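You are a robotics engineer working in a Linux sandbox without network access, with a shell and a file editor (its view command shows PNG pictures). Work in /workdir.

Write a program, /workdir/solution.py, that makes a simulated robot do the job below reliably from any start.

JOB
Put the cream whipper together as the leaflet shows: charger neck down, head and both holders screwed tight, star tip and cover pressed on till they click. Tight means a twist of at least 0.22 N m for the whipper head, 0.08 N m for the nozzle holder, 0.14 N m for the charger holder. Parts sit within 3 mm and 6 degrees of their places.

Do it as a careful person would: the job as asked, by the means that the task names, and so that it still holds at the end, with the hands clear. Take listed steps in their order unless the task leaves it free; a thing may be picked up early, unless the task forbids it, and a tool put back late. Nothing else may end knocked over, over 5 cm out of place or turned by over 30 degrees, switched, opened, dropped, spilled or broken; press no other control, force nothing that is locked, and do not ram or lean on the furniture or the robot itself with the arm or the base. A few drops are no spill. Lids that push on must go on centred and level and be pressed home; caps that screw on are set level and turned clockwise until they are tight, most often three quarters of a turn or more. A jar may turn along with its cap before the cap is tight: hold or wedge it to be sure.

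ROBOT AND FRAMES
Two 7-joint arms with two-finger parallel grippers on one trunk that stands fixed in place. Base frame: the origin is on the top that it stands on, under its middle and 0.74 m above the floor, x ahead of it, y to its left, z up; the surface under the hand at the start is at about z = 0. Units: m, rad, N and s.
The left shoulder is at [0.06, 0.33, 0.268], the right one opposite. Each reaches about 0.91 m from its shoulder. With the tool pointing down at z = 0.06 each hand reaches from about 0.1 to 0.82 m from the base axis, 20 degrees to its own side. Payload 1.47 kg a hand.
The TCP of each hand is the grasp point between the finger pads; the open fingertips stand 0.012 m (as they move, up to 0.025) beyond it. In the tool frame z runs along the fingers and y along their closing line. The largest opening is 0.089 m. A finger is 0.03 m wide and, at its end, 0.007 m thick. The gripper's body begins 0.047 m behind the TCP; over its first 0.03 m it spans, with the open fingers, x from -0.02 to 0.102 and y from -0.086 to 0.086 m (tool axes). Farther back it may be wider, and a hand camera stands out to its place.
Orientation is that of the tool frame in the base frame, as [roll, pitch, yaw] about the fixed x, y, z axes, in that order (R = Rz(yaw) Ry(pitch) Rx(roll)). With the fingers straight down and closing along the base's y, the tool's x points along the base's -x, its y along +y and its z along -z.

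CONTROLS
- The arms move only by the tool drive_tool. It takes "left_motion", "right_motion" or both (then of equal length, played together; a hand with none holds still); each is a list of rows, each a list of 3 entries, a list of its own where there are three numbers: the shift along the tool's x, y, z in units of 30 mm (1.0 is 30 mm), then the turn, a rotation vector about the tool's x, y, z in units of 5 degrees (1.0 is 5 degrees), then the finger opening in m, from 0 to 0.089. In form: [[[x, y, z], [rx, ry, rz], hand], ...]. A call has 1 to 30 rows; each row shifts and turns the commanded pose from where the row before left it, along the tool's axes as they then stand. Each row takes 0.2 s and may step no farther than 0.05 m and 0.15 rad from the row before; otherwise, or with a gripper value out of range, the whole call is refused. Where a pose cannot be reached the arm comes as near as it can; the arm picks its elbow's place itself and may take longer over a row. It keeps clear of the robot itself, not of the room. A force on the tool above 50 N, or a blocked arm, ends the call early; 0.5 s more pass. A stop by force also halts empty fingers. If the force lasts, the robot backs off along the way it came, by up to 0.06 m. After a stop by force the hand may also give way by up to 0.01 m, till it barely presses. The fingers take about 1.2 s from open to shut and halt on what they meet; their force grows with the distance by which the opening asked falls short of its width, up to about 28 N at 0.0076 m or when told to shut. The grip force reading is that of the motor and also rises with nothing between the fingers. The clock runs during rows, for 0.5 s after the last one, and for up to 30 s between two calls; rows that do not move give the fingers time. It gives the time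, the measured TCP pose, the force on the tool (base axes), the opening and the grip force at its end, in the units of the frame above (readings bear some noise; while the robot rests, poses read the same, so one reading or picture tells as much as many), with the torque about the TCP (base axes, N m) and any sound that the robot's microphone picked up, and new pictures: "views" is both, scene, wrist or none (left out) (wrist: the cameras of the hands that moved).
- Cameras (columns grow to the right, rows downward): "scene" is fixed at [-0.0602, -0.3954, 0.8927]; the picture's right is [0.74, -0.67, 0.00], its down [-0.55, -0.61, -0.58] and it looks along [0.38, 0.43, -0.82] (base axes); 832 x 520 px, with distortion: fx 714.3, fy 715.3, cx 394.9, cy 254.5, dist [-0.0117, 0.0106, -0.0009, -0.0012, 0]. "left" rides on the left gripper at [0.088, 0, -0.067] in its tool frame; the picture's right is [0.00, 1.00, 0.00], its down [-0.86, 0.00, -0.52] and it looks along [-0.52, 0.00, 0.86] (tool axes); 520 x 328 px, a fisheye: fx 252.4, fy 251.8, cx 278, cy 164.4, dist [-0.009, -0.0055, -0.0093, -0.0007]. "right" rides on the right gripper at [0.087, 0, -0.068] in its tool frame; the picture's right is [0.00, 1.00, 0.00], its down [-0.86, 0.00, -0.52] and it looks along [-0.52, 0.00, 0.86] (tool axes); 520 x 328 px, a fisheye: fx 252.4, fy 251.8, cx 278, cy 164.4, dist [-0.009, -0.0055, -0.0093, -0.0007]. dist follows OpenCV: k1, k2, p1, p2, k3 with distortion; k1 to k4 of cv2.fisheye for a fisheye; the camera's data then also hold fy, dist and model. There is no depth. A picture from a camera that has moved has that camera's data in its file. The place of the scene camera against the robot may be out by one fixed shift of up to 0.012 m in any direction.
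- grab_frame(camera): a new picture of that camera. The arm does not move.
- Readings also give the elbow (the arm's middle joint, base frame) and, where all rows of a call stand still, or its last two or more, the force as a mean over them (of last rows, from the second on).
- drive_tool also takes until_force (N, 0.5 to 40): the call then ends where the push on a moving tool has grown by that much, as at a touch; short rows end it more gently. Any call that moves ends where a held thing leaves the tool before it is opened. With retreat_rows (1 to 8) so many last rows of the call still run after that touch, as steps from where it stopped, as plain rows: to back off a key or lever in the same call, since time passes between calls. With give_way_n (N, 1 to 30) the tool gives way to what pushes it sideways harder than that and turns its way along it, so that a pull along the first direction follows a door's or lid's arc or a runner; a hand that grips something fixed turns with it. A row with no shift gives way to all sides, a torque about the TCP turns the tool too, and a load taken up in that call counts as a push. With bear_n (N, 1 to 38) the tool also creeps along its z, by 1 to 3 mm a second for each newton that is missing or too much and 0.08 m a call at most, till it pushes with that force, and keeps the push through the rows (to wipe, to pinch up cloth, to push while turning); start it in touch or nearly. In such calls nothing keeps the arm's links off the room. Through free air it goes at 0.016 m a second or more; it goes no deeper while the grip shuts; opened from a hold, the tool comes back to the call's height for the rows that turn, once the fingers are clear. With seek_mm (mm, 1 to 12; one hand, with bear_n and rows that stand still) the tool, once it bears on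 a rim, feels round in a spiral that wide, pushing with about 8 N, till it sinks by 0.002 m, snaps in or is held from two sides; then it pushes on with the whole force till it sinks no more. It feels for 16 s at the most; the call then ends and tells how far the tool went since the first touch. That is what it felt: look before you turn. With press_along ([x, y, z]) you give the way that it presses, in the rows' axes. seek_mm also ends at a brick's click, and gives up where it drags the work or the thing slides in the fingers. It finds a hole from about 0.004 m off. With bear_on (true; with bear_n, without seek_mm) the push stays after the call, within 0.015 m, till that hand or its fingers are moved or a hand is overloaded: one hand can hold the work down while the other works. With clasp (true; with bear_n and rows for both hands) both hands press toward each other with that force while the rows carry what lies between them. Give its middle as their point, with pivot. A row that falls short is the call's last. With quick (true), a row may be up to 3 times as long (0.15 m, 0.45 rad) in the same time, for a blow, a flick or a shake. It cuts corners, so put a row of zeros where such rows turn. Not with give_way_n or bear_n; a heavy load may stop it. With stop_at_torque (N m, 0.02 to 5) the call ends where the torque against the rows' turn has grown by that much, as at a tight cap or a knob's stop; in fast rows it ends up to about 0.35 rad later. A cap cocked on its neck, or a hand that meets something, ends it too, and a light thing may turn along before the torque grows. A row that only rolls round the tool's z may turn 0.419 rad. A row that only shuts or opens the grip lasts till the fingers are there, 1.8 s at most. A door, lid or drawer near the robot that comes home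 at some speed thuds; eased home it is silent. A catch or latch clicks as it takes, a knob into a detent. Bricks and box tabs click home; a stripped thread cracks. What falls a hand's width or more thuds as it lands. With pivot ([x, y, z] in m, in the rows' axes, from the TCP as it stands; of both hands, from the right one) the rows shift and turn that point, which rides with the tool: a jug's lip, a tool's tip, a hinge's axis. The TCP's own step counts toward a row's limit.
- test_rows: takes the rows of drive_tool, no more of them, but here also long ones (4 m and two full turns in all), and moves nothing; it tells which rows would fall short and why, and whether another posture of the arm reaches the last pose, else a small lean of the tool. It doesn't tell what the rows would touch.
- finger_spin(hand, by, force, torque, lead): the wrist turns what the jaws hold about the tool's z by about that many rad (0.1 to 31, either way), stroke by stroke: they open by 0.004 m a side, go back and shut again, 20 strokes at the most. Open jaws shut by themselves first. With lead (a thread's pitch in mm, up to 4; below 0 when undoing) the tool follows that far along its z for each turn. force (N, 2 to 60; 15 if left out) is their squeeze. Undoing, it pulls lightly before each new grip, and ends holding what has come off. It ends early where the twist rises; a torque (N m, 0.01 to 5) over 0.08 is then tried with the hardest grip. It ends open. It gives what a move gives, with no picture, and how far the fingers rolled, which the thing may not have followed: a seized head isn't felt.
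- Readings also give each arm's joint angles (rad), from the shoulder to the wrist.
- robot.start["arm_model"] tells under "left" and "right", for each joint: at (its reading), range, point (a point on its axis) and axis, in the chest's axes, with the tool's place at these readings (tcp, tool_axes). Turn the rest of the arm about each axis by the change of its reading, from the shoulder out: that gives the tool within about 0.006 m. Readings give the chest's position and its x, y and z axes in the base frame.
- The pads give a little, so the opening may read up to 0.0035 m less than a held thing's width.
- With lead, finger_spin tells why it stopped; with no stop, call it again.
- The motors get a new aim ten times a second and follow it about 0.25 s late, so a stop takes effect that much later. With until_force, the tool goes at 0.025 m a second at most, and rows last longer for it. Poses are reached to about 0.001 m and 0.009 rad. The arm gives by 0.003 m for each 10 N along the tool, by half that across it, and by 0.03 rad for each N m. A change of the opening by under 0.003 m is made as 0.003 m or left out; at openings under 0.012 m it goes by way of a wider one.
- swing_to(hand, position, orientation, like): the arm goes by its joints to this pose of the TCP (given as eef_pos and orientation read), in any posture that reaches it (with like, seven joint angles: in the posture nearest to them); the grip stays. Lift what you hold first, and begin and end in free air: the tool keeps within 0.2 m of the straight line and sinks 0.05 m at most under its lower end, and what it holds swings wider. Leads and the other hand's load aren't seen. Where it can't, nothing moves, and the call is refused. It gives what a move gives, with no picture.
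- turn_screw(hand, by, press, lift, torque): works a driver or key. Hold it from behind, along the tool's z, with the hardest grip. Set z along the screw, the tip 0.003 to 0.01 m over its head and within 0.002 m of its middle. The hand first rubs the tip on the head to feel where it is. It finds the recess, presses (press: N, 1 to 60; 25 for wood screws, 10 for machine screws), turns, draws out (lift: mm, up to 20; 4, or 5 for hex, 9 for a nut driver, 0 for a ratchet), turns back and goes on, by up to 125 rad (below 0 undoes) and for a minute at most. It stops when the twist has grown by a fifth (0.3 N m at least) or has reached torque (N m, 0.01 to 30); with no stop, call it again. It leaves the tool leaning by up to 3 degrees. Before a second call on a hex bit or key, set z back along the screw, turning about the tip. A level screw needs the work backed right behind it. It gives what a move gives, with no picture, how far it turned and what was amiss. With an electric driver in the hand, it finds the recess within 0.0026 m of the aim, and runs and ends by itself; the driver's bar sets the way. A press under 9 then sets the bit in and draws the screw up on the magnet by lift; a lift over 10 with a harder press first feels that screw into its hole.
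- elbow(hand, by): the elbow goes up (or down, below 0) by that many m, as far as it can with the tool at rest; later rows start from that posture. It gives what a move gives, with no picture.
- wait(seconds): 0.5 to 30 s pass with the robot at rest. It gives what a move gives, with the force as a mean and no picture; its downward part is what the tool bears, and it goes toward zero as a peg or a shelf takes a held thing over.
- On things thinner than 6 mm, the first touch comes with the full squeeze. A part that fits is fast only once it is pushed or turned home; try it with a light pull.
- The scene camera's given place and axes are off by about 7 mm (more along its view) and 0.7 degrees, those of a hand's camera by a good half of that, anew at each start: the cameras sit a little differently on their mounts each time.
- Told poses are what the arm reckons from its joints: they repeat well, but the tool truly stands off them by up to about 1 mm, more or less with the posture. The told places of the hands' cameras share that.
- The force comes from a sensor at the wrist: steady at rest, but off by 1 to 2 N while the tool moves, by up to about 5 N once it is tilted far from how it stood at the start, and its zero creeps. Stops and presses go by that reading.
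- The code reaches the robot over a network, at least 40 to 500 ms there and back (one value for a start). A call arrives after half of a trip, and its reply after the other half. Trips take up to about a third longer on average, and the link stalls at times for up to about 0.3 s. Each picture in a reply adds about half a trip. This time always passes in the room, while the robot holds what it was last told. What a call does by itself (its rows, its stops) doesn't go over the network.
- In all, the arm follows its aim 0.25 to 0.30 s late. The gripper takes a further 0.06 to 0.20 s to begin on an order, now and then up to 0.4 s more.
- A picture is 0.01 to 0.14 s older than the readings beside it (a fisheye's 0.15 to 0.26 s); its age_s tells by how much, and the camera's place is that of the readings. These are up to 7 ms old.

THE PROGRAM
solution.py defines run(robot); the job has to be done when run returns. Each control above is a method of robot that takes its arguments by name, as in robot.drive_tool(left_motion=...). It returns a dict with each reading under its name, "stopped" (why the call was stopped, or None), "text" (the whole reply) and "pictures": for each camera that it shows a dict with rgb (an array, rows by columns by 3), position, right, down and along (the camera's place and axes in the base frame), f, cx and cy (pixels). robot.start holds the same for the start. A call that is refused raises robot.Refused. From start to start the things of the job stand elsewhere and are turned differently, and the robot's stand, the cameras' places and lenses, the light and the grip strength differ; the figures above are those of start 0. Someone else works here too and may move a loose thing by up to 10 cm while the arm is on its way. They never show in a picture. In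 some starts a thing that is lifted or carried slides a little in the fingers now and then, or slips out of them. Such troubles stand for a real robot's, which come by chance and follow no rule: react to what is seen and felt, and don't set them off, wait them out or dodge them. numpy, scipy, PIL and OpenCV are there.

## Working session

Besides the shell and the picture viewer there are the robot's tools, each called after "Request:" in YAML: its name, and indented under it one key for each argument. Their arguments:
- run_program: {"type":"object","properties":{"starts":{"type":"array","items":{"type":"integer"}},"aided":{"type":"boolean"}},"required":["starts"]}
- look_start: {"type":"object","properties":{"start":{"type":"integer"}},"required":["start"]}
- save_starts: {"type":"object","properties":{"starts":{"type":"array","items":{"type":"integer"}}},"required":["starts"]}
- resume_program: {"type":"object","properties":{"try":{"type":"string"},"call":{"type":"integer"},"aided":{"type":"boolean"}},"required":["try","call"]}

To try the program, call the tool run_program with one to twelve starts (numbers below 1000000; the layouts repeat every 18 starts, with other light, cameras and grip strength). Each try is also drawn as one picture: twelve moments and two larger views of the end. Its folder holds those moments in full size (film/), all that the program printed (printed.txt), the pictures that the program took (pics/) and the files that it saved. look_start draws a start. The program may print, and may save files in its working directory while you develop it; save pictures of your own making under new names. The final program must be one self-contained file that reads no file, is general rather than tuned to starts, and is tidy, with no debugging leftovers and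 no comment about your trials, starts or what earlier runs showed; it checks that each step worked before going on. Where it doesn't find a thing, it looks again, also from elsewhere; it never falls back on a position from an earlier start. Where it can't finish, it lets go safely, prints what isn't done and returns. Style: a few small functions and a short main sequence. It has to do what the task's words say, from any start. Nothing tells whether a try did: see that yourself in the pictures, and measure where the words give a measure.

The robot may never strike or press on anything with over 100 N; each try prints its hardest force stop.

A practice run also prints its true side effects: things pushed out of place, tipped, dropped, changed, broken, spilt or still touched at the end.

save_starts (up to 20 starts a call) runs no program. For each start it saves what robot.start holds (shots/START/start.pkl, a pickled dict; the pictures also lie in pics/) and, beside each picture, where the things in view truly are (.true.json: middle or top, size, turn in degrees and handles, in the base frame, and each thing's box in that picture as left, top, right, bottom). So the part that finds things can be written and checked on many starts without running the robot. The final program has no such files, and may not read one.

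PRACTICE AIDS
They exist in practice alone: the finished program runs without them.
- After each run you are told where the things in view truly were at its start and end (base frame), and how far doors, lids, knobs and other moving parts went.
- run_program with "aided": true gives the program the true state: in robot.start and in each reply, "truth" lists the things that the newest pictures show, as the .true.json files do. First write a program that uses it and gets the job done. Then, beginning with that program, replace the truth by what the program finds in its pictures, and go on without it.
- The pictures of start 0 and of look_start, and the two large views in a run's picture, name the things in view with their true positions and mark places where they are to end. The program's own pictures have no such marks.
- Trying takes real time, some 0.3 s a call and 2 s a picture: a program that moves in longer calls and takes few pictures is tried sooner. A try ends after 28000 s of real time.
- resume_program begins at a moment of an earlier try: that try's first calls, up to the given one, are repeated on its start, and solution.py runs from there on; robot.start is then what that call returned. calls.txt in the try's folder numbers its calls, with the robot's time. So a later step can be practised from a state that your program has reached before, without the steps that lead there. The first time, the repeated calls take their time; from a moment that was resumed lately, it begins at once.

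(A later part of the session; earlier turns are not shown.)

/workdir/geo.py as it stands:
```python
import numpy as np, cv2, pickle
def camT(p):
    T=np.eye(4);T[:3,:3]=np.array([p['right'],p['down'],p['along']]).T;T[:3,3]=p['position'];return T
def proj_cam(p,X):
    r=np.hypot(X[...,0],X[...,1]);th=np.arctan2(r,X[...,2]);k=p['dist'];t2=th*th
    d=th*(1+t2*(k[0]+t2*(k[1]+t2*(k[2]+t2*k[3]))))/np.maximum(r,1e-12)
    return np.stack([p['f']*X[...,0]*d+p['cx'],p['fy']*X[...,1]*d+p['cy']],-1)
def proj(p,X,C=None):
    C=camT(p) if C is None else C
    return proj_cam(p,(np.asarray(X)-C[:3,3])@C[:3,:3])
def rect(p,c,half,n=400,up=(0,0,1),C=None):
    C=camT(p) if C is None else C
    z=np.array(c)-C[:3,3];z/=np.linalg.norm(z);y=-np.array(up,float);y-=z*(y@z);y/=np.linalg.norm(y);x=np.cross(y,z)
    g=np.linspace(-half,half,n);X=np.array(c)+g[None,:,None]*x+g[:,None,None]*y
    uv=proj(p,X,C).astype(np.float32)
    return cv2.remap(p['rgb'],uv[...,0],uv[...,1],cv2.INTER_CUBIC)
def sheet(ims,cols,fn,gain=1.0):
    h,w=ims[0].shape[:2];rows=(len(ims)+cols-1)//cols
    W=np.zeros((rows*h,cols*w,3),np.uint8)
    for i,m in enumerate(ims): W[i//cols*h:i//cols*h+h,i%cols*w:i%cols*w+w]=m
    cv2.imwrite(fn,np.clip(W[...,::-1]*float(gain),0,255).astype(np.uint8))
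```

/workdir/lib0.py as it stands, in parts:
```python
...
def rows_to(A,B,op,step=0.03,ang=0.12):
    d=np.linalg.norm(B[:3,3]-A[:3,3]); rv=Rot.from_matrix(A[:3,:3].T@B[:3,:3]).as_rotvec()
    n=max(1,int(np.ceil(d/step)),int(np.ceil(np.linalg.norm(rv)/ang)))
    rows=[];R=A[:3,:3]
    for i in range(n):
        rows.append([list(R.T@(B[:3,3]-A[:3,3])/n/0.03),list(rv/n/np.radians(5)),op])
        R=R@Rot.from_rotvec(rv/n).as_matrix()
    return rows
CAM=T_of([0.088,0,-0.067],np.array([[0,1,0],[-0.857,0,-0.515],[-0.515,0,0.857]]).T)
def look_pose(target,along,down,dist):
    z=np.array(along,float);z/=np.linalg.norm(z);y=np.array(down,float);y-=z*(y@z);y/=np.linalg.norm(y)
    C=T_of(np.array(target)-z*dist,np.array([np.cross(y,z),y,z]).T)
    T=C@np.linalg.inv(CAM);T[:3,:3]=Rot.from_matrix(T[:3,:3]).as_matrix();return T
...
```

View /workdir/v/a.png

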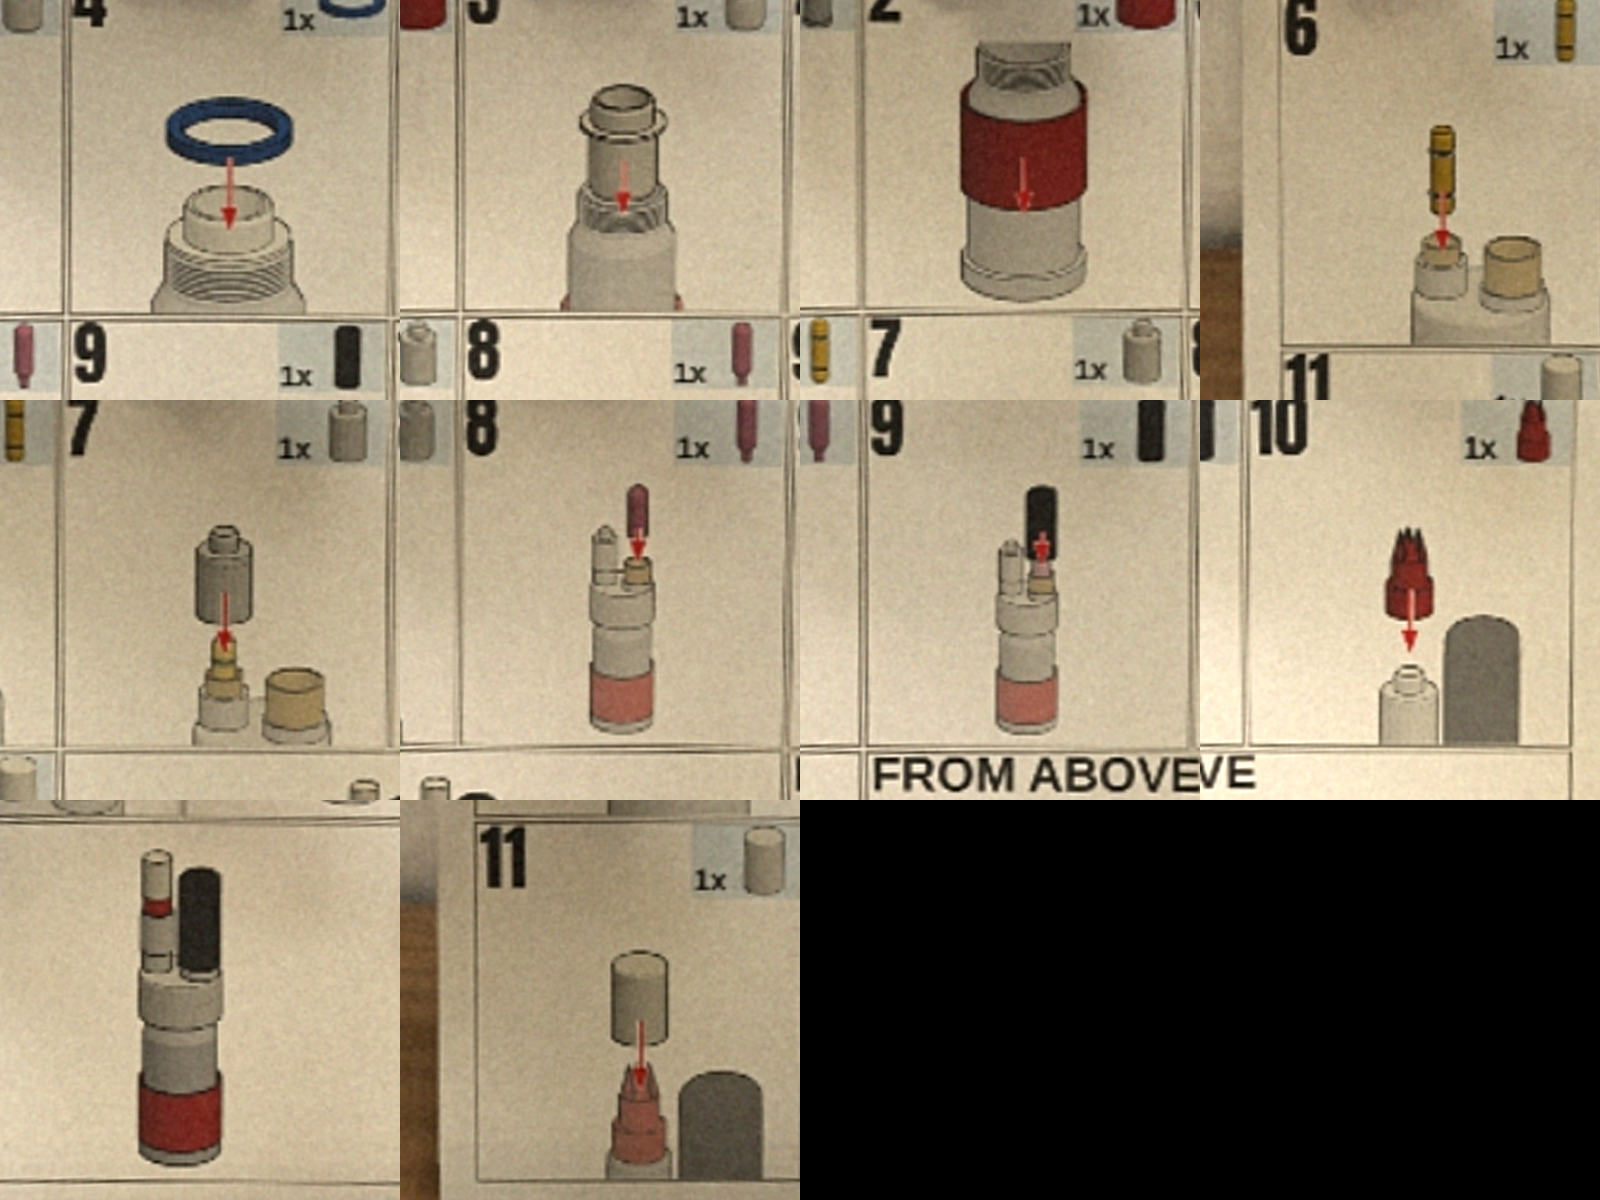

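```bash
cd /workdir; python3 - <<'E'
from geo import *
P=pickle.load(open('runs/004_start0/close.pkl','rb'))
L=[q for q in P if q['tag']!='leaf']
ims=[rect(q['pic'],q['pic']['position']+0.165*q['pic']['along'],0.065,400,up=q['pic']['down']) for q in L]
sheet(ims[:16],4,'v/a.png',1.3);sheet(ims[16:],4,'v/b.png',1.3)
E
```

```text
(no output)
```

View /workdir/v/a.png

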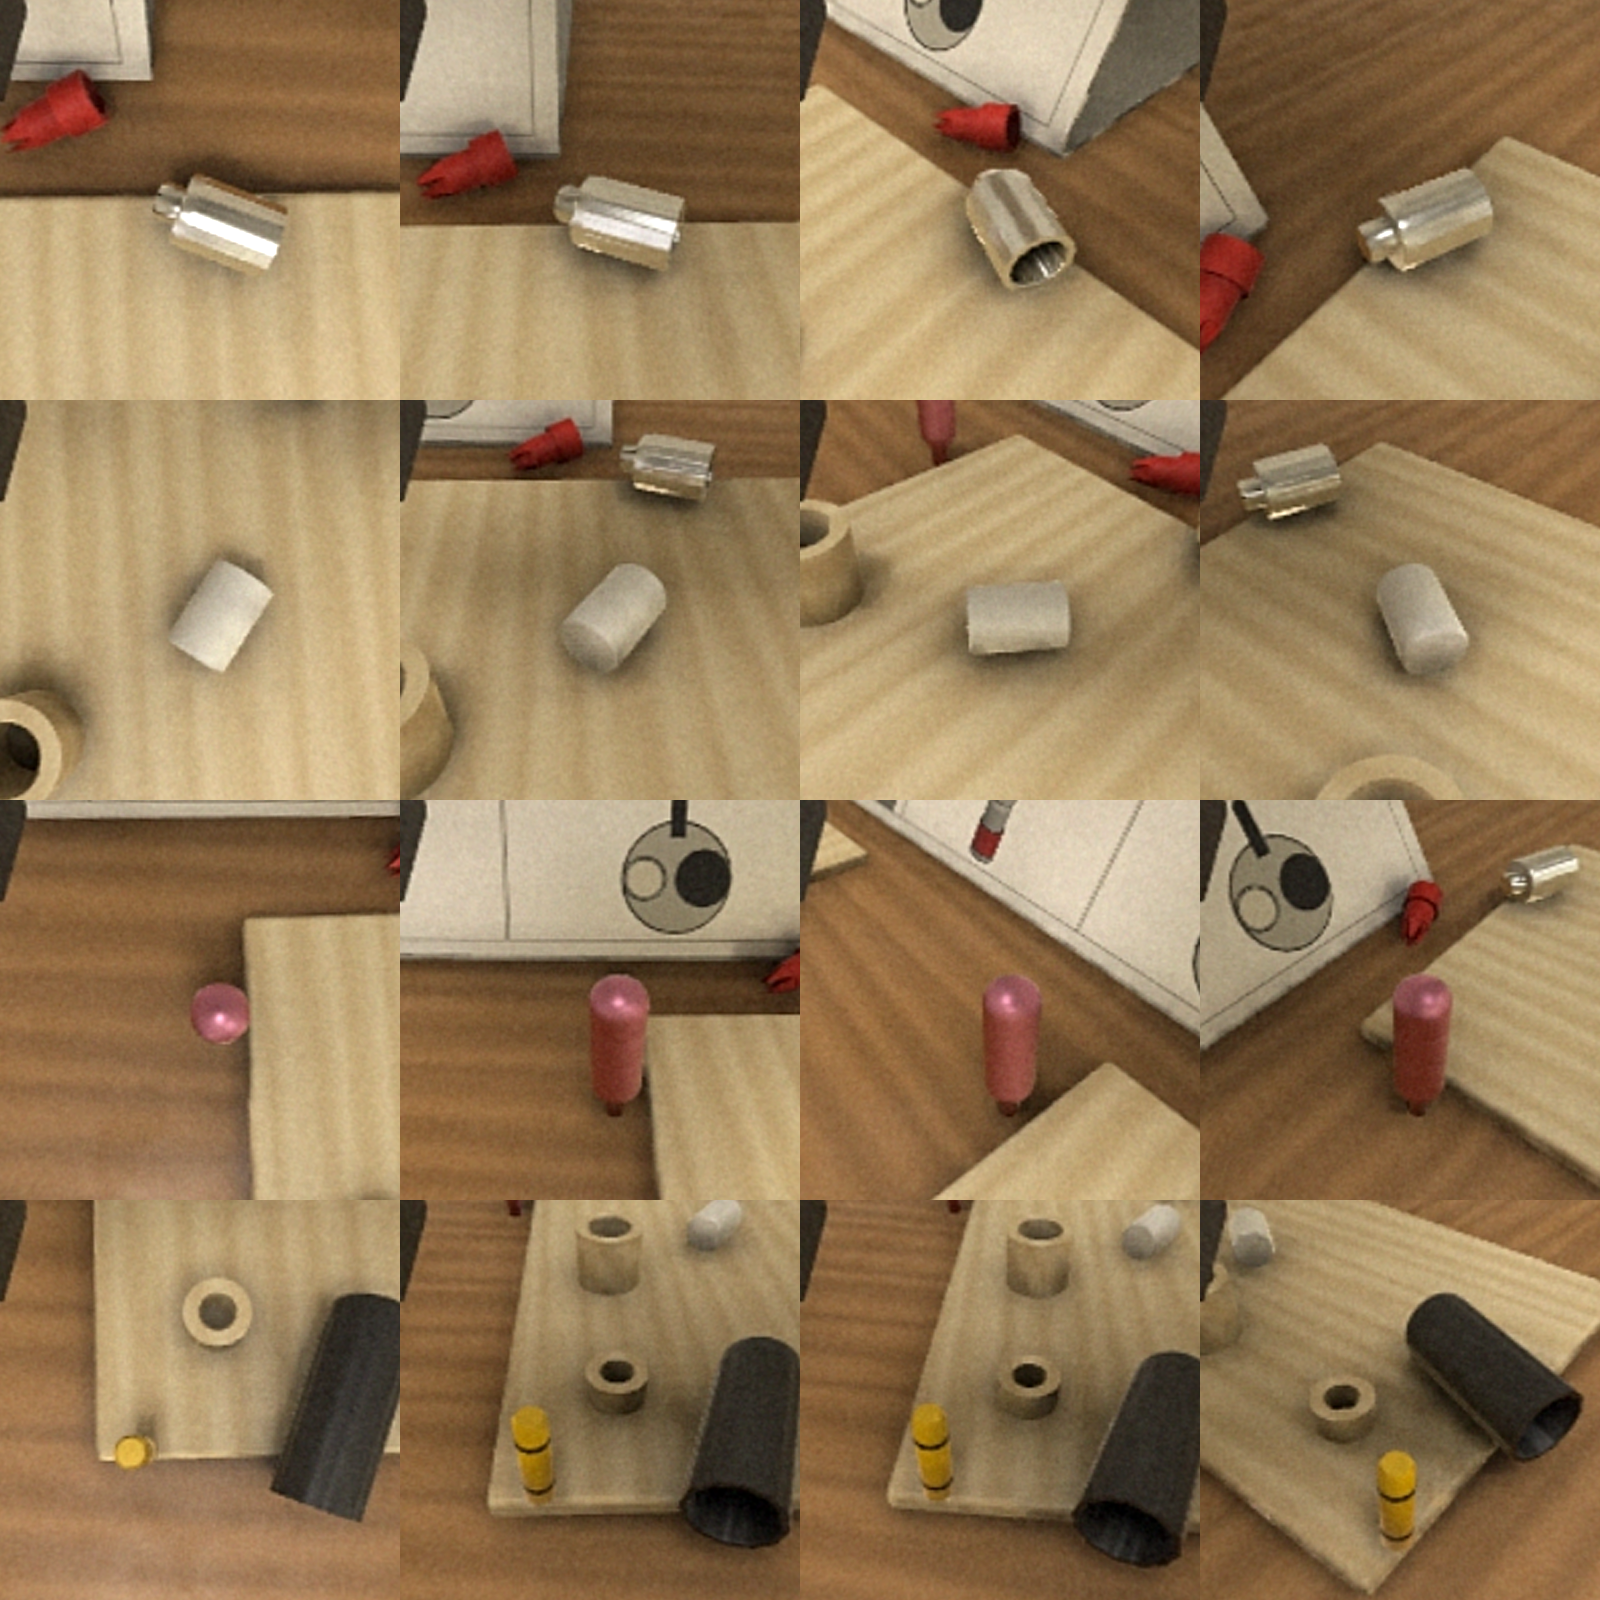

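View /workdir/v/b.png

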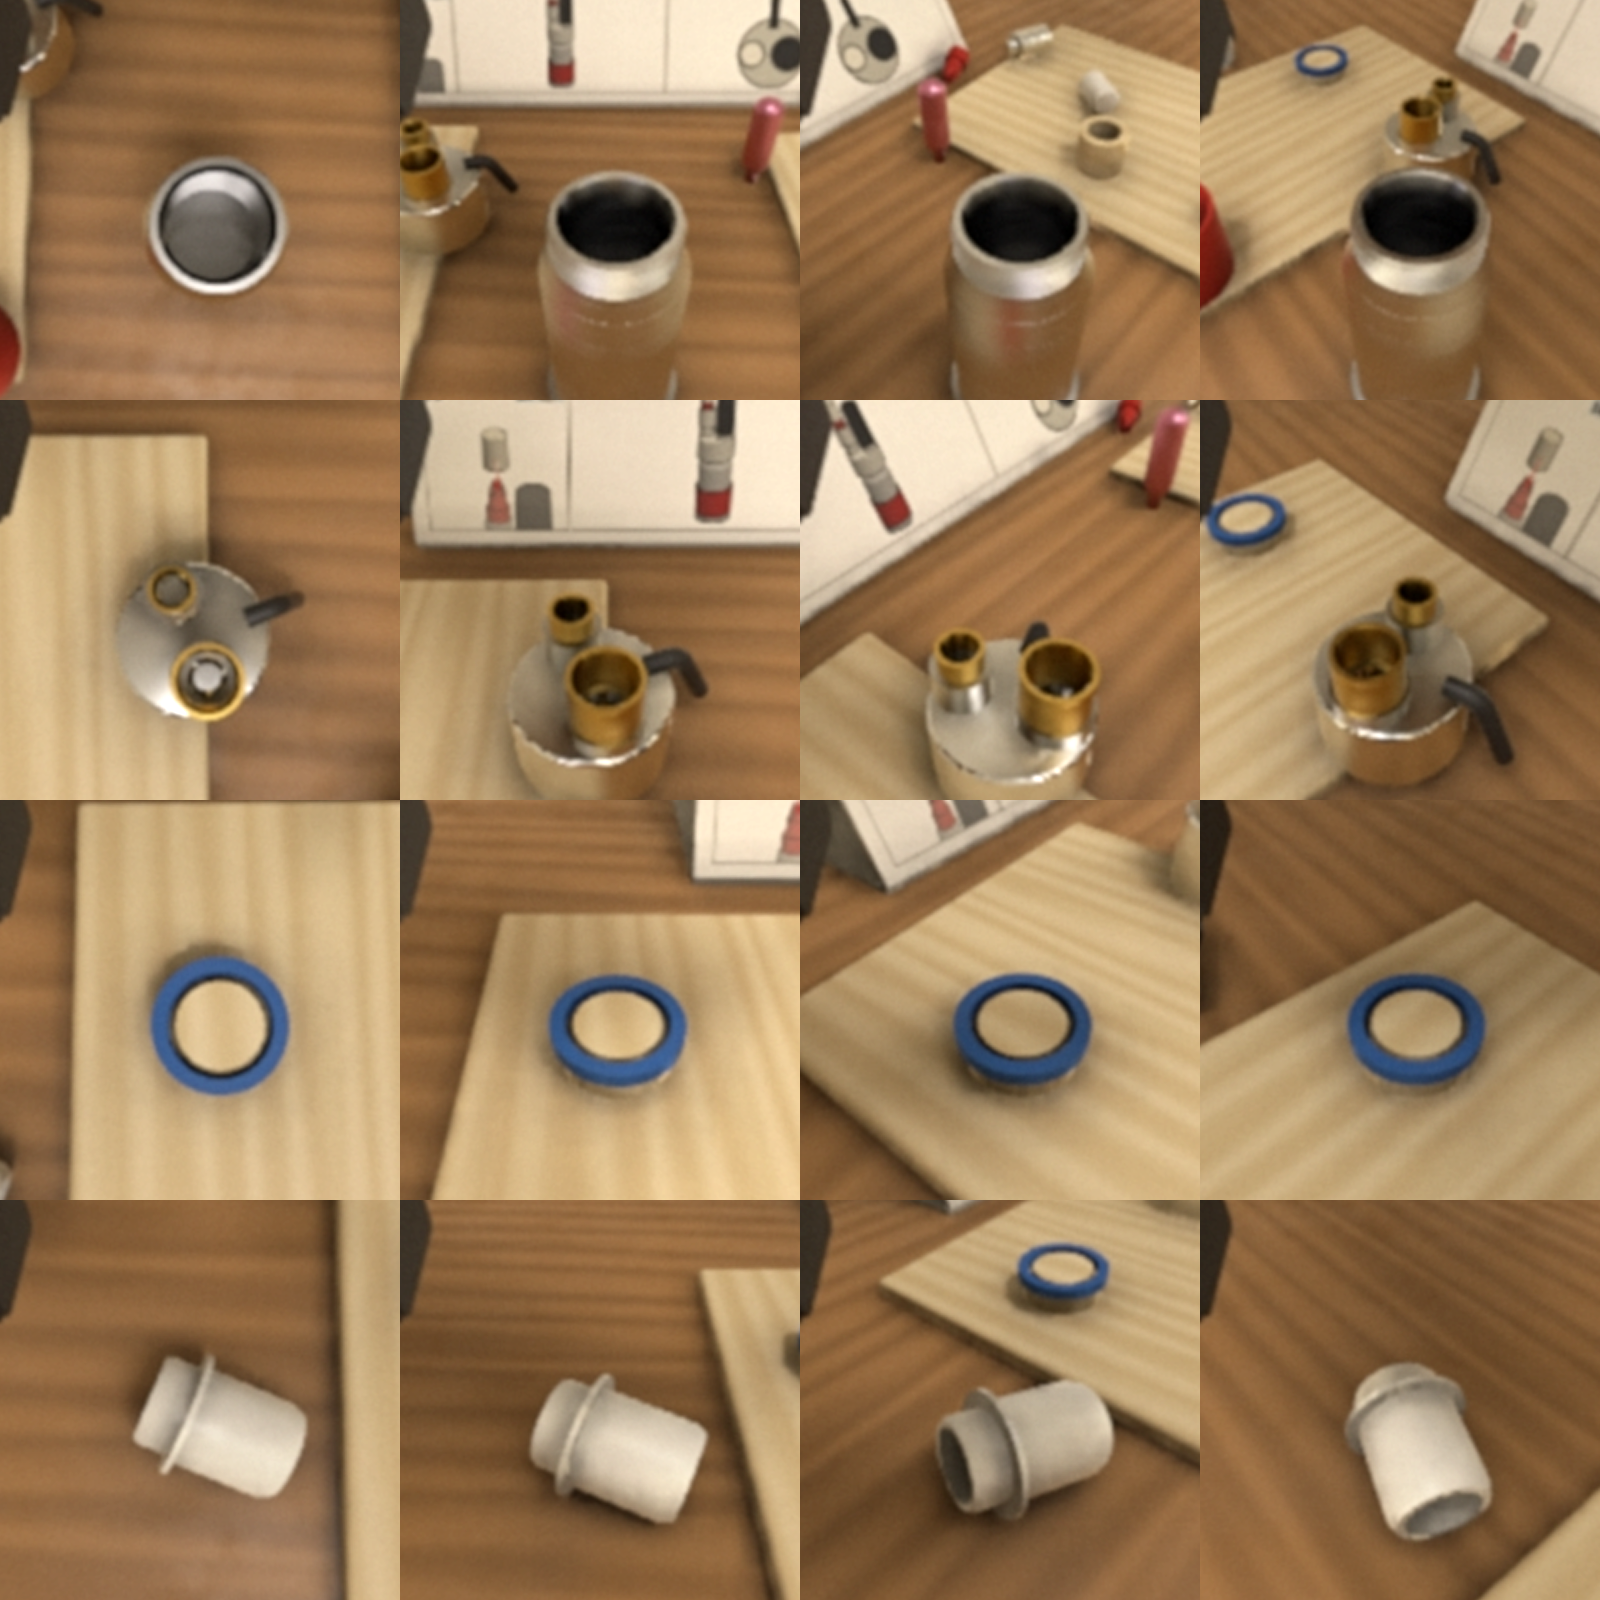

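```bash
cd /workdir; cat > kin.py <<'E'
import numpy as np
from scipy.spatial.transform import Rotation as Rot
def frame(p=(0,0,0),R=np.eye(3)):
    T=np.eye(4);T[:3,:3]=R;T[:3,3]=p;return T
def turn(v): return Rot.from_rotvec(v).as_matrix()
def pose(r,h): return frame(r[h+'_eef_pos'],Rot.from_euler('xyz',r[h+'_orientation']).as_matrix())
class Chain:
    def __init__(s,start,side):
        m=start['arm_model'][side];o=np.array(start['chest position'])
        s.at=np.array(m['at']);s.lo,s.hi=np.array(m['range']).T
        s.pt=np.array(m['point'])+o;s.ax=np.array(m['axis']);s.ax/=np.linalg.norm(s.ax,axis=1)[:,None]
        s.tool=frame(np.array(m['tcp'])+o,Rot.from_matrix(np.array(m['tool_axes']).T).as_matrix())
    def links(s,q):
        q=np.atleast_2d(q);T=np.tile(np.eye(4),(len(q),1,1));out=[]
        for j in range(7):
            S=np.tile(np.eye(4),(len(q),1,1));S[:,:3,:3]=turn((q[:,j]-s.at[j])[:,None]*s.ax[j]);S[:,:3,3]=s.pt[j]-S[:,:3,:3]@s.pt[j]
            T=T@S;out.append(T)
        return np.stack(out,1)
    def solve(s,T,q,rest,n=60):
        q=q.copy()
        for it in range(n):
            L=s.links(q);E=L[:,6]@s.tool
            e=np.c_[T[...,:3,3]-E[:,:3,3],0.3*Rot.from_matrix(T[...,:3,:3]@E[:,:3,:3].transpose(0,2,1)).as_rotvec()]
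            a=np.einsum('njab,jb->nja',L[...,:3,:3],s.ax);p=np.einsum('njab,jb->nja',L[...,:3,:3],s.pt)+L[...,:3,3]
            J=np.concatenate([np.cross(a,E[:,None,:3,3]-p),0.3*a],2).transpose(0,2,1)
            pull=(rest-q)*np.array([1,1,1,.3,1,.3,0])*(0.1 if it<n-15 else 0)
            dq=pull+(J.transpose(0,2,1)@np.linalg.solve(J@J.transpose(0,2,1)+1e-4*np.eye(6),e[...,None]-J@pull[...,None]))[...,0]
            q=np.clip(q+dq/np.maximum(1,np.abs(dq).max(1,keepdims=True)/0.4),s.lo+0.1,s.hi-0.1)
        return q,np.linalg.norm(e,axis=1)<1e-3
E
cat > exp.py <<'E'
import sys; sys.path.insert(0,'/workdir')
from kin import *
from lib0 import rows_to,look_pose,CAM
import pickle
DOWN=np.diag([-1.,1,-1])
REST=np.array([0.6,-0.2,0,2,0,1.4,0])
class X:
    def __init__(s,robot):
        s.robot=robot;s.r=robot.start;s.P=[]
        s.ch={h:Chain(robot.start,h) for h in('left','right')} if 'arm_model' in robot.start else None
        s.op={h:0.089 for h in('left','right')}
    def ik(s,h,T):
        rng=np.random.default_rng(0);q0=REST+rng.normal(size=(24,7))*[.5,.3,.4,.3,.4,.3,0];q0[:,6]=rng.uniform(-3,3,24)
        q,ok=s.ch[h].solve(T,q0,REST)
        c=np.linalg.norm((q-REST)*[1,1,1,.3,1,.3,.1],axis=1)+100*~ok
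        return q[c.argmin()] if ok.any() else None
    def swing(s,h,T):
        q=s.ik(h,T)
        if q is None: print('no ik',h,T[:3,3]);return False
        t=s.r['time']
        try: s.r=s.robot.swing_to(hand=h,position=list(T[:3,3]),orientation=list(Rot.from_matrix(T[:3,:3]).as_euler('xyz')),like=list(q))
        except s.robot.Refused as e: print('refused',h,np.round(T[:3,3],3),e);return False
        P=pose(s.r,h)
        print(h,np.round(T[:3,3],3),'dt %.1f'%(s.r['time']-t),'err',np.round((P[:3,3]-T[:3,3])*1e3,1),np.round(np.degrees(Rot.from_matrix(P[:3,:3]@T[:3,:3].T).as_rotvec()),2),s.r['stopped'],np.round(q,2),np.round(s.r[h+'_joint angles']-q,2))
        return True
    def go(s,h,T,op=None,step=0.03,**k):
        if op is not None: s.op[h]=op
        rows=rows_to(pose(s.r,h),T,s.op[h],step)
        while rows:
            s.r=s.robot.drive_tool(**{h+'_motion':rows[:30]},**k);rows=rows[30:]
        return s.r
    def still(s,h,op=None,n=2,**k):
        if op is not None: s.op[h]=op
        s.r=s.robot.drive_tool(**{h+'_motion':[[[0,0,0],[0,0,0],s.op[h]]]*n},**k);return s.r
    def shot(s,h,tag=''):
        s.r=s.robot.wait(seconds=0.5);r=s.robot.grab_frame(camera=h)
        s.P.append(dict(tag=tag,h=h,T=pose(s.r,h),pic=r['pictures'][h],r={k:v for k,v in s.r.items() if k!='pictures'},truth=r.get('truth')));return r
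    def save(s,fn='data.pkl'): pickle.dump(s.P,open(fn,'wb'))
def look(target,az,el,dist,roll=0):
    a,e=np.radians([az,el]);al=np.array([np.cos(a)*np.cos(e),np.sin(a)*np.cos(e),-np.sin(e)])
    d=np.array([np.cos(a)*np.sin(e),np.sin(a)*np.sin(e),np.cos(e)])
    return look_pose(target,al,turn(al*np.radians(roll))@d,dist)
E
cat > solution.py <<'E'
import sys; sys.path.insert(0,'/workdir')
from exp import *
def run(robot):
    x=X(robot)
    park={'left':frame([0.25,0.5,0.35],DOWN),'right':frame([0.25,-0.5,0.35],DOWN)}
    print(robot.test_rows(right_motion=[[[0,0,-20],[0,0,0],0.089],[[0,0,20],[0,0,0],0.089],[[0,0,0],[0,0,-30],0.089]]))
    print(robot.test_rows(right_motion=[[[0,12,0],[0,0,0],0.089]]))
    print(robot.test_rows(right_motion=[[[0,1,0],[0,0,0],0.089]]))
    x.swing('left',park['left'])
    for h,sg in(('right',-1),('left',1)):
        # survey; az is the way the camera looks
        for tx,ty,az,el,d in((0.45,0.05,0,60,0.36),(0.45,0.2,0,60,0.36),(0.42,0.33,0,75,0.33),(0.33,0.2,70,80,0.32),(0.2,0.25,140,60,0.36),(0.18,0.08,180,60,0.36),(0.25,0.05,-120,65,0.35),(0.4,0.1,-70,65,0.35)):
            if x.swing(h,look([tx,sg*ty,0],sg*az,el,d)): r=x.shot(h,'survey')
        for roll in (0,90,180,-90):
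            if x.swing(h,frame([0.4,sg*0.08,0.3],turn([0,0,np.radians(roll)])@DOWN)): x.shot(h,'roll')
        if x.swing(h,frame([0.4,sg*0.08,0.3],DOWN)):
            for op in(0.06,0.03,0.0,0.089):
                x.still(h,op,8);x.shot(h,'fingers')
        x.swing(h,park[h])
    print(r['text'],r.keys());print(x.r['text'])
    x.save()
E
```

```text
(no output)
```

Request:
run_program:
  starts: [0]
  aided: true

```text
start 0: the program ran to its end; ended at 188 s after 98 calls; force stops 0; side effects: none; picture: runs/005_start0/film.png
truly, at the start (base frame, m): whipper bottle middle [0.305, -0.066, 0.059], turned -94.0 degrees; grip sleeve middle [0.246, 0.06, 0.032], turned 81.0 degrees; measuring tube middle [0.369, 0.275, 0.019], turned 159.0 degrees; gasket middle [0.42, 0.18, 0.022], turned 90.0 degrees; valve piston middle [0.225, -0.195, 0.028], turned 81.0 degrees; cream charger middle [0.449, -0.16, 0.033], turned -91.0 degrees; whipper head middle [0.411, 0.027, 0.038], turned -158.0 degrees; nozzle holder middle [0.484, -0.302, 0.021], turned 72.0 degrees; charger holder middle [0.24, -0.263, 0.024], turned -20.0 degrees; star tip middle [0.519, -0.245, 0.008], turned 34.0 degrees; tip cover middle [0.396, -0.278, 0.019], turned 141.0 degrees; drying board middle [0.365, 0.13, 0.012], turned -90.0 degrees; drying board middle [0.358, -0.274, 0.019], turned -89.0 degrees; leaflet middle [0.63, -0.07, 0.133], turned -90.0 degrees
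truly, at the end (base frame, m): whipper bottle middle [0.305, -0.066, 0.059], turned -94.0 degrees; grip sleeve middle [0.246, 0.06, 0.032], turned 81.0 degrees; measuring tube middle [0.369, 0.275, 0.019], turned 159.0 degrees; gasket middle [0.42, 0.18, 0.022], turned 90.0 degrees; valve piston middle [0.225, -0.195, 0.028], turned 81.0 degrees; cream charger middle [0.449, -0.16, 0.033], turned -91.0 degrees; whipper head middle [0.411, 0.027, 0.038], turned -158.0 degrees; nozzle holder middle [0.484, -0.302, 0.021], turned 72.0 degrees; charger holder middle [0.24, -0.263, 0.024], turned -20.0 degrees; star tip middle [0.519, -0.245, 0.008], turned 34.0 degrees; tip cover middle [0.396, -0.278, 0.019], turned 141.0 degrees; drying board middle [0.358, -0.274, 0.019], turned -89.0 degrees
e [ 0.46 -0.58 -0.25  2.61  0.25  1.15 -1.77] [-0.01 -0.    0.01  0.    0.   -0.   -0.  ]
left [0.271 0.19  0.243] dt 3.6 err [-0.2  0.1  0.3] [-0.08 -0.04  0.12] None [ 0.59 -0.82 -0.01  2.66 -0.    1.28 -0.11] [-0.01 -0.    0.01 -0.    0.01  0.   -0.01]
left [0.273 0.08  0.243] dt 2.8 err [-0.3 -0.2  0.1] [0.32 0.03 0.01] None [ 0.74 -0.51  0.12  2.47  0.05  1.16  0.82] [ 0.  0.  0. -0. -0.  0.  0.]
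left [0.284 0.108 0.241] dt 2.9 err [-0.1 -0.3  0.4] [-0.23  0.03 -0.02] None [ 0.7  -0.52  0.12  2.48 -0.04  1.21  1.87] [-0.04 -0.01  0.03  0.    0.02 -0.   -0.02]
left [0.377 0.163 0.241] dt 2.5 err [ 0.3 -0.6  0.2] [0.11 0.08 0.41] None [ 0.55 -0.32 -0.02  2.31 -0.08  1.23  2.48] [-0.03  0.    0.03 -0.    0.01  0.   -0.  ]
left [0.4  0.08 0.3 ] dt 7.3 err [-0.1 -0.2  0.1] [ 0.21 -0.11 -0.03] None [ 0.62 -0.19  0.01  2.04  0.    1.29 -2.51] [-0.01  0.    0.01 -0.   -0.    0.    0.  ]
left [0.4  0.08 0.3 ] dt 3.5 err [ 0.2 -0.1  0.5] [-0.17 -0.03 -0.01] None [ 0.62 -0.19  0.02  2.04  0.    1.29 -0.94] [-0.06 -0.    0.05 -0.    0.01 -0.   -0.01]
left [0.4  0.08 0.3 ] dt 3.4 err [ 0.2 -0.3  0. ] [ 0.09 -0.17  0.  ] None [ 0.62 -0.19  0.02  2.04  0.    1.29  0.63] [-0.04  0.    0.04 -0.    0.   -0.   -0.  ]
left [0.4  0.08 0.3 ] dt 3.6 err [ 0.1 -0.2  0.3] [-0.11  0.09  0.07] None [ 0.61 -0.19  0.02  2.04  0.    1.29  2.2 ] [-0.04  0.    0.03 -0.    0.01  0.   -0.01]
left [0.4  0.08 0.3 ] dt 7.0 err [0.1 0.1 0.1] [-0.09 -0.11 -0.21] None [ 0.62 -0.19  0.01  2.04  0.    1.29 -2.51] [ 0.04 -0.   -0.04  0.   -0.01 -0.    0.  ]
left [0.25 0.5  0.35] dt 7.7 err [-0.3  0.1 -0.1] [0.09 0.   0.09] None [ 0.   -0.87 -0.42  2.3  -0.32  1.66  2.83] [-0.08  0.02  0.04  0.    0.04 -0.02 -0.05]
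taken dict_keys(['stopped', 'text', 'taken', 'truth', 'pictures'])
time: 188.1
left_eef_pos: [0.2497, 0.5001, 0.3499]
left_orientation: [3.14, 0.0, -3.14]
left_ft_force: [0.1, 0.0, 0.1]
left_ft_torque: [-0.01, 0.01, 0.02]
left_opening: 0.0889
left_gripper_force: 0.0
left_joint angles: [-0.079, -0.85, -0.382, 2.309, -0.286, 1.642, 2.784]
left_elbow: [-0.129, 0.3348, 0.4981]
right_eef_pos: [0.2505, -0.5004, 0.3496]
right_orientation: [-3.14, 0.003, -3.138]
right_ft_force: [-0.2, 0.2, -0.6]
right_ft_torque: [-0.04, -0.03, -0.01]
right_opening: 0.0889
right_gripper_force: 0.0
right_joint angles: [-0.079, -0.85, -0.382, 2.311, -0.286, 1.637, 2.78]
right_elbow: [-0.1288, -0.3351, 0.498]
chest position: [-0.0, -0.0001, 0.2681]
chest axes: [[1.0, 0.0, 0.0], [0.0, 1.0, 0.0], [0.0, 0.0, 1.0]]
```

```bash
cd /workdir; head -42 runs/005_start0/printed.txt | cut -c1-420; python3 - <<'E'
from geo import *
P=pickle.load(open('runs/005_start0/data.pkl','rb'))
sheet([q['pic']['rgb'] for q in P if q['tag']=='survey'],3,'v/a.png')
E
```

```text
{'stopped': None, 'text': 'right hand would fall short: row 1, 2, 3 (row 1: joint 7 at its end (1 is at the shoulder); short by 0.338 m and 0.0 rad; another posture of the arm reaches the last pose)', 'right hand would fall short': 'row 1, 2, 3 (row 1: joint 7 at its end (1 is at the shoulder); short by 0.338 m and 0.0 rad; another posture of the arm reaches the last pose)', 'truth': [{'name': 'whipper bottle', 'cent
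{'stopped': None, 'text': 'right hand would fall short: row 1 (row 1: the arm would meet the other arm; short by 0.08 m and 0.0 rad; no clear posture reaches the last pose from here; it does with the tool turned by [0.367, -0.367, 0.0] rad about the base axes)', 'right hand would fall short': 'row 1 (row 1: the arm would meet the other arm; short by 0.08 m and 0.0 rad; no clear posture reaches the last pose from here
{'stopped': None, 'text': 'every row is in reach', 'every row is in reach': '', 'truth': [{'name': 'whipper bottle', 'centre': [0.305, -0.066, 0.059], 'size': [0.058, 0.058, 0.118], 'yaw': -94.0, 'tilt': 0, 'foot_top_z': [0.0, 0.118]}, {'name': 'grip sleeve', 'centre': [0.246, 0.06, 0.032], 'size': [0.059, 0.059, 0.045], 'yaw': 81.0, 'tilt': 0, 'foot_top_z': [0.009, 0.054]}, {'name': 'measuring tube', 'centre': [0.36
left [0.25 0.5  0.35] dt 8.1 err [-0.1 -0.6  0.3] [ 0.09 -0.   -0.09] None [ 0.   -0.87 -0.42  2.3  -0.32  1.66  2.83] [-0.08  0.02  0.04  0.    0.04 -0.02 -0.05]
right [ 0.357 -0.05   0.243] dt 2.1 err [-0.   0.3 -0.4] [-0.21 -0.09  0.04] None [ 0.68 -0.2   0.07  2.21  0.03  1.15 -2.41] [-0.    0.    0.   -0.   -0.    0.    0.01]
right [ 0.357 -0.2    0.243] dt 2.2 err [ 0.2 -0.6  0.3] [ 0.09 -0.03 -0.04] None [ 0.51 -0.5  -0.09  2.46 -0.04  1.2  -2.69] [ 0.04 -0.   -0.04 -0.   -0.02  0.    0.02]
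no ik right [ 0.40071907 -0.33        0.23007691]
right [ 0.331 -0.202  0.221] dt 2.8 err [-0.1 -0.5 -0. ] [ 0.05 -0.07 -0.02] None [ 0.46 -0.58 -0.25  2.61  0.25  1.15 -1.77] [ 0. -0. -0.  0. -0. -0. -0.]
right [ 0.271 -0.19   0.243] dt 3.6 err [ 0.2  0.3 -0.1] [-0.13  0.01  0.11] None [ 0.59 -0.82 -0.01  2.66 -0.    1.28 -0.11] [-0.02  0.    0.01 -0.    0.01  0.   -0.01]
right [ 0.273 -0.08   0.243] dt 2.7 err [ 0.2 -0.   0.3] [-0.21 -0.09 -0.12] None [ 0.74 -0.51  0.12  2.47  0.05  1.16  0.82] [-0.03 -0.    0.03 -0.    0.01  0.   -0.01]
right [ 0.284 -0.108  0.241] dt 2.9 err [-0.1  0.1 -0.4] [-0.11  0.17 -0.07] None [ 0.7  -0.52  0.12  2.48 -0.04  1.21  1.87] [-0.04 -0.    0.04 -0.    0.02  0.   -0.02]
right [ 0.377 -0.163  0.241] dt 2.5 err [-0.2 -0.2 -0.4] [-0.1   0.26 -0.14] None [ 0.55 -0.32 -0.02  2.31 -0.08  1.23  2.48] [-0.04  0.    0.03 -0.    0.01  0.   -0.01]
right [ 0.4  -0.08  0.3 ] dt 7.3 err [-0.2  0.3  0.2] [ 0.21 -0.11 -0.09] None [ 0.62 -0.19  0.01  2.04  0.    1.29 -2.51] [ 0.01 -0.   -0.01  0.   -0.   -0.    0.  ]
right [ 0.4  -0.08  0.3 ] dt 7.1 err [-0.3 -0.2 -0.2] [-0.11 -0.03 -0.01] None [ 0.61 -0.19  0.02  2.04  0.    1.29  2.2 ] [-0.08 -0.    0.08  0.    0.01  0.   -0.01]
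right [ 0.4  -0.08  0.3 ] dt 3.6 err [ 0.  -0.1 -0.5] [ 0.15 -0.11 -0.11] None [ 0.62 -0.19  0.02  2.04  0.    1.29  0.63] [ 0.02 -0.   -0.02  0.   -0.   -0.    0.01]
right [ 0.4  -0.08  0.3 ] dt 3.4 err [ 0.  -0.1 -0.4] [0.23 0.09 0.01] None [ 0.62 -0.19  0.02  2.04  0.    1.29 -0.94] [ 0.04 -0.   -0.04  0.   -0.   -0.    0.  ]
right [ 0.4  -0.08  0.3 ] dt 3.5 err [-0.2 -0.3 -0.3] [ 0.03  0.11 -0.03] None [ 0.62 -0.19  0.01  2.04  0.    1.29 -2.51] [ 0. -0. -0.  0.  0.  0.  0.]
right [ 0.25 -0.5   0.35] dt 7.5 err [ 0.3 -0.4 -0.5] [-0.09 -0.17  0.09] None [ 0.   -0.87 -0.42  2.3  -0.32  1.66  2.83] [-0.08  0.02  0.04  0.01  0.04 -0.02 -0.05]
left [0.357 0.05  0.243] dt 6.9 err [-0.5 -0.1 -0.4] [ 0.09 -0.09 -0.21] None [ 0.67 -0.2   0.07  2.21  0.03  1.15 -2.41] [ 0.05  0.   -0.05  0.   -0.01 -0.    0.01]
left [0.357 0.2   0.243] dt 2.8 err [-0.2 -1.1  0.2] [-0.03  0.14 -0.09] None [ 0.51 -0.5  -0.09  2.46 -0.04  1.2  -2.69] [ 0.03  0.   -0.02 -0.   -0.01  0.    0.01]
no ik left [0.40071907 0.33       0.23007691]
left [0.331 0.202 0.221] dt 3.6 err [ 0.1  0.4 -0. ] [ 0.06 -0.11  0.14] None [ 0.46 -0.58 -0.25  2.61  0.25  1.15 -1.77] [-0.01 -0.    0.01  0.    0.   -0.   -0.  ]
left [0.271 0.19  0.243] dt 3.6 err [-0.2  0.1  0.3] [-0.08 -0.04  0.12] None [ 0.59 -0.82 -0.01  2.66 -0.    1.28 -0.11] [-0.01 -0.    0.01 -0.    0.01  0.   -0.01]
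left [0.273 0.08  0.243] dt 2.8 err [-0.3 -0.2  0.1] [0.32 0.03 0.01] None [ 0.74 -0.51  0.12  2.47  0.05  1.16  0.82] [ 0.  0.  0. -0. -0.  0.  0.]
left [0.284 0.108 0.241] dt 2.9 err [-0.1 -0.3  0.4] [-0.23  0.03 -0.02] None [ 0.7  -0.52  0.12  2.48 -0.04  1.21  1.87] [-0.04 -0.01  0.03  0.    0.02 -0.   -0.02]
left [0.377 0.163 0.241] dt 2.5 err [ 0.3 -0.6  0.2] [0.11 0.08 0.41] None [ 0.55 -0.32 -0.02  2.31 -0.08  1.23  2.48] [-0.03  0.    0.03 -0.    0.01  0.   -0.  ]
left [0.4  0.08 0.3 ] dt 7.3 err [-0.1 -0.2  0.1] [ 0.21 -0.11 -0.03] None [ 0.62 -0.19  0.01  2.04  0.    1.29 -2.51] [-0.01  0.    0.01 -0.   -0.    0.    0.  ]
left [0.4  0.08 0.3 ] dt 3.5 err [ 0.2 -0.1  0.5] [-0.17 -0.03 -0.01] None [ 0.62 -0.19  0.02  2.04  0.    1.29 -0.94] [-0.06 -0.    0.05 -0.    0.01 -0.   -0.01]
left [0.4  0.08 0.3 ] dt 3.4 err [ 0.2 -0.3  0. ] [ 0.09 -0.17  0.  ] None [ 0.62 -0.19  0.02  2.04  0.    1.29  0.63] [-0.04  0.    0.04 -0.    0.   -0.   -0.  ]
left [0.4  0.08 0.3 ] dt 3.6 err [ 0.1 -0.2  0.3] [-0.11  0.09  0.07] None [ 0.61 -0.19  0.02  2.04  0.    1.29  2.2 ] [-0.04  0.    0.03 -0.    0.01  0.   -0.01]
left [0.4  0.08 0.3 ] dt 7.0 err [0.1 0.1 0.1] [-0.09 -0.11 -0.21] None [ 0.62 -0.19  0.01  2.04  0.    1.29 -2.51] [ 0.04 -0.   -0.04  0.   -0.01 -0.    0.  ]
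left [0.25 0.5  0.35] dt 7.7 err [-0.3  0.1 -0.1] [0.09 0.   0.09] None [ 0.   -0.87 -0.42  2.3  -0.32  1.66  2.83] [-0.08  0.02  0.04  0.    0.04 -0.02 -0.05]
taken dict_keys(['stopped', 'text', 'taken', 'truth', 'pictures'])
time: 188.1
left_eef_pos: [0.2497, 0.5001, 0.3499]
left_orientation: [3.14, 0.0, -3.14]
left_ft_force: [0.1, 0.0, 0.1]
left_ft_torque: [-0.01, 0.01, 0.02]
left_opening: 0.0889
left_gripper_force: 0.0
left_joint angles: [-0.079, -0.85, -0.382, 2.309, -0.286, 1.642, 2.784]
left_elbow: [-0.129, 0.3348, 0.4981]
```

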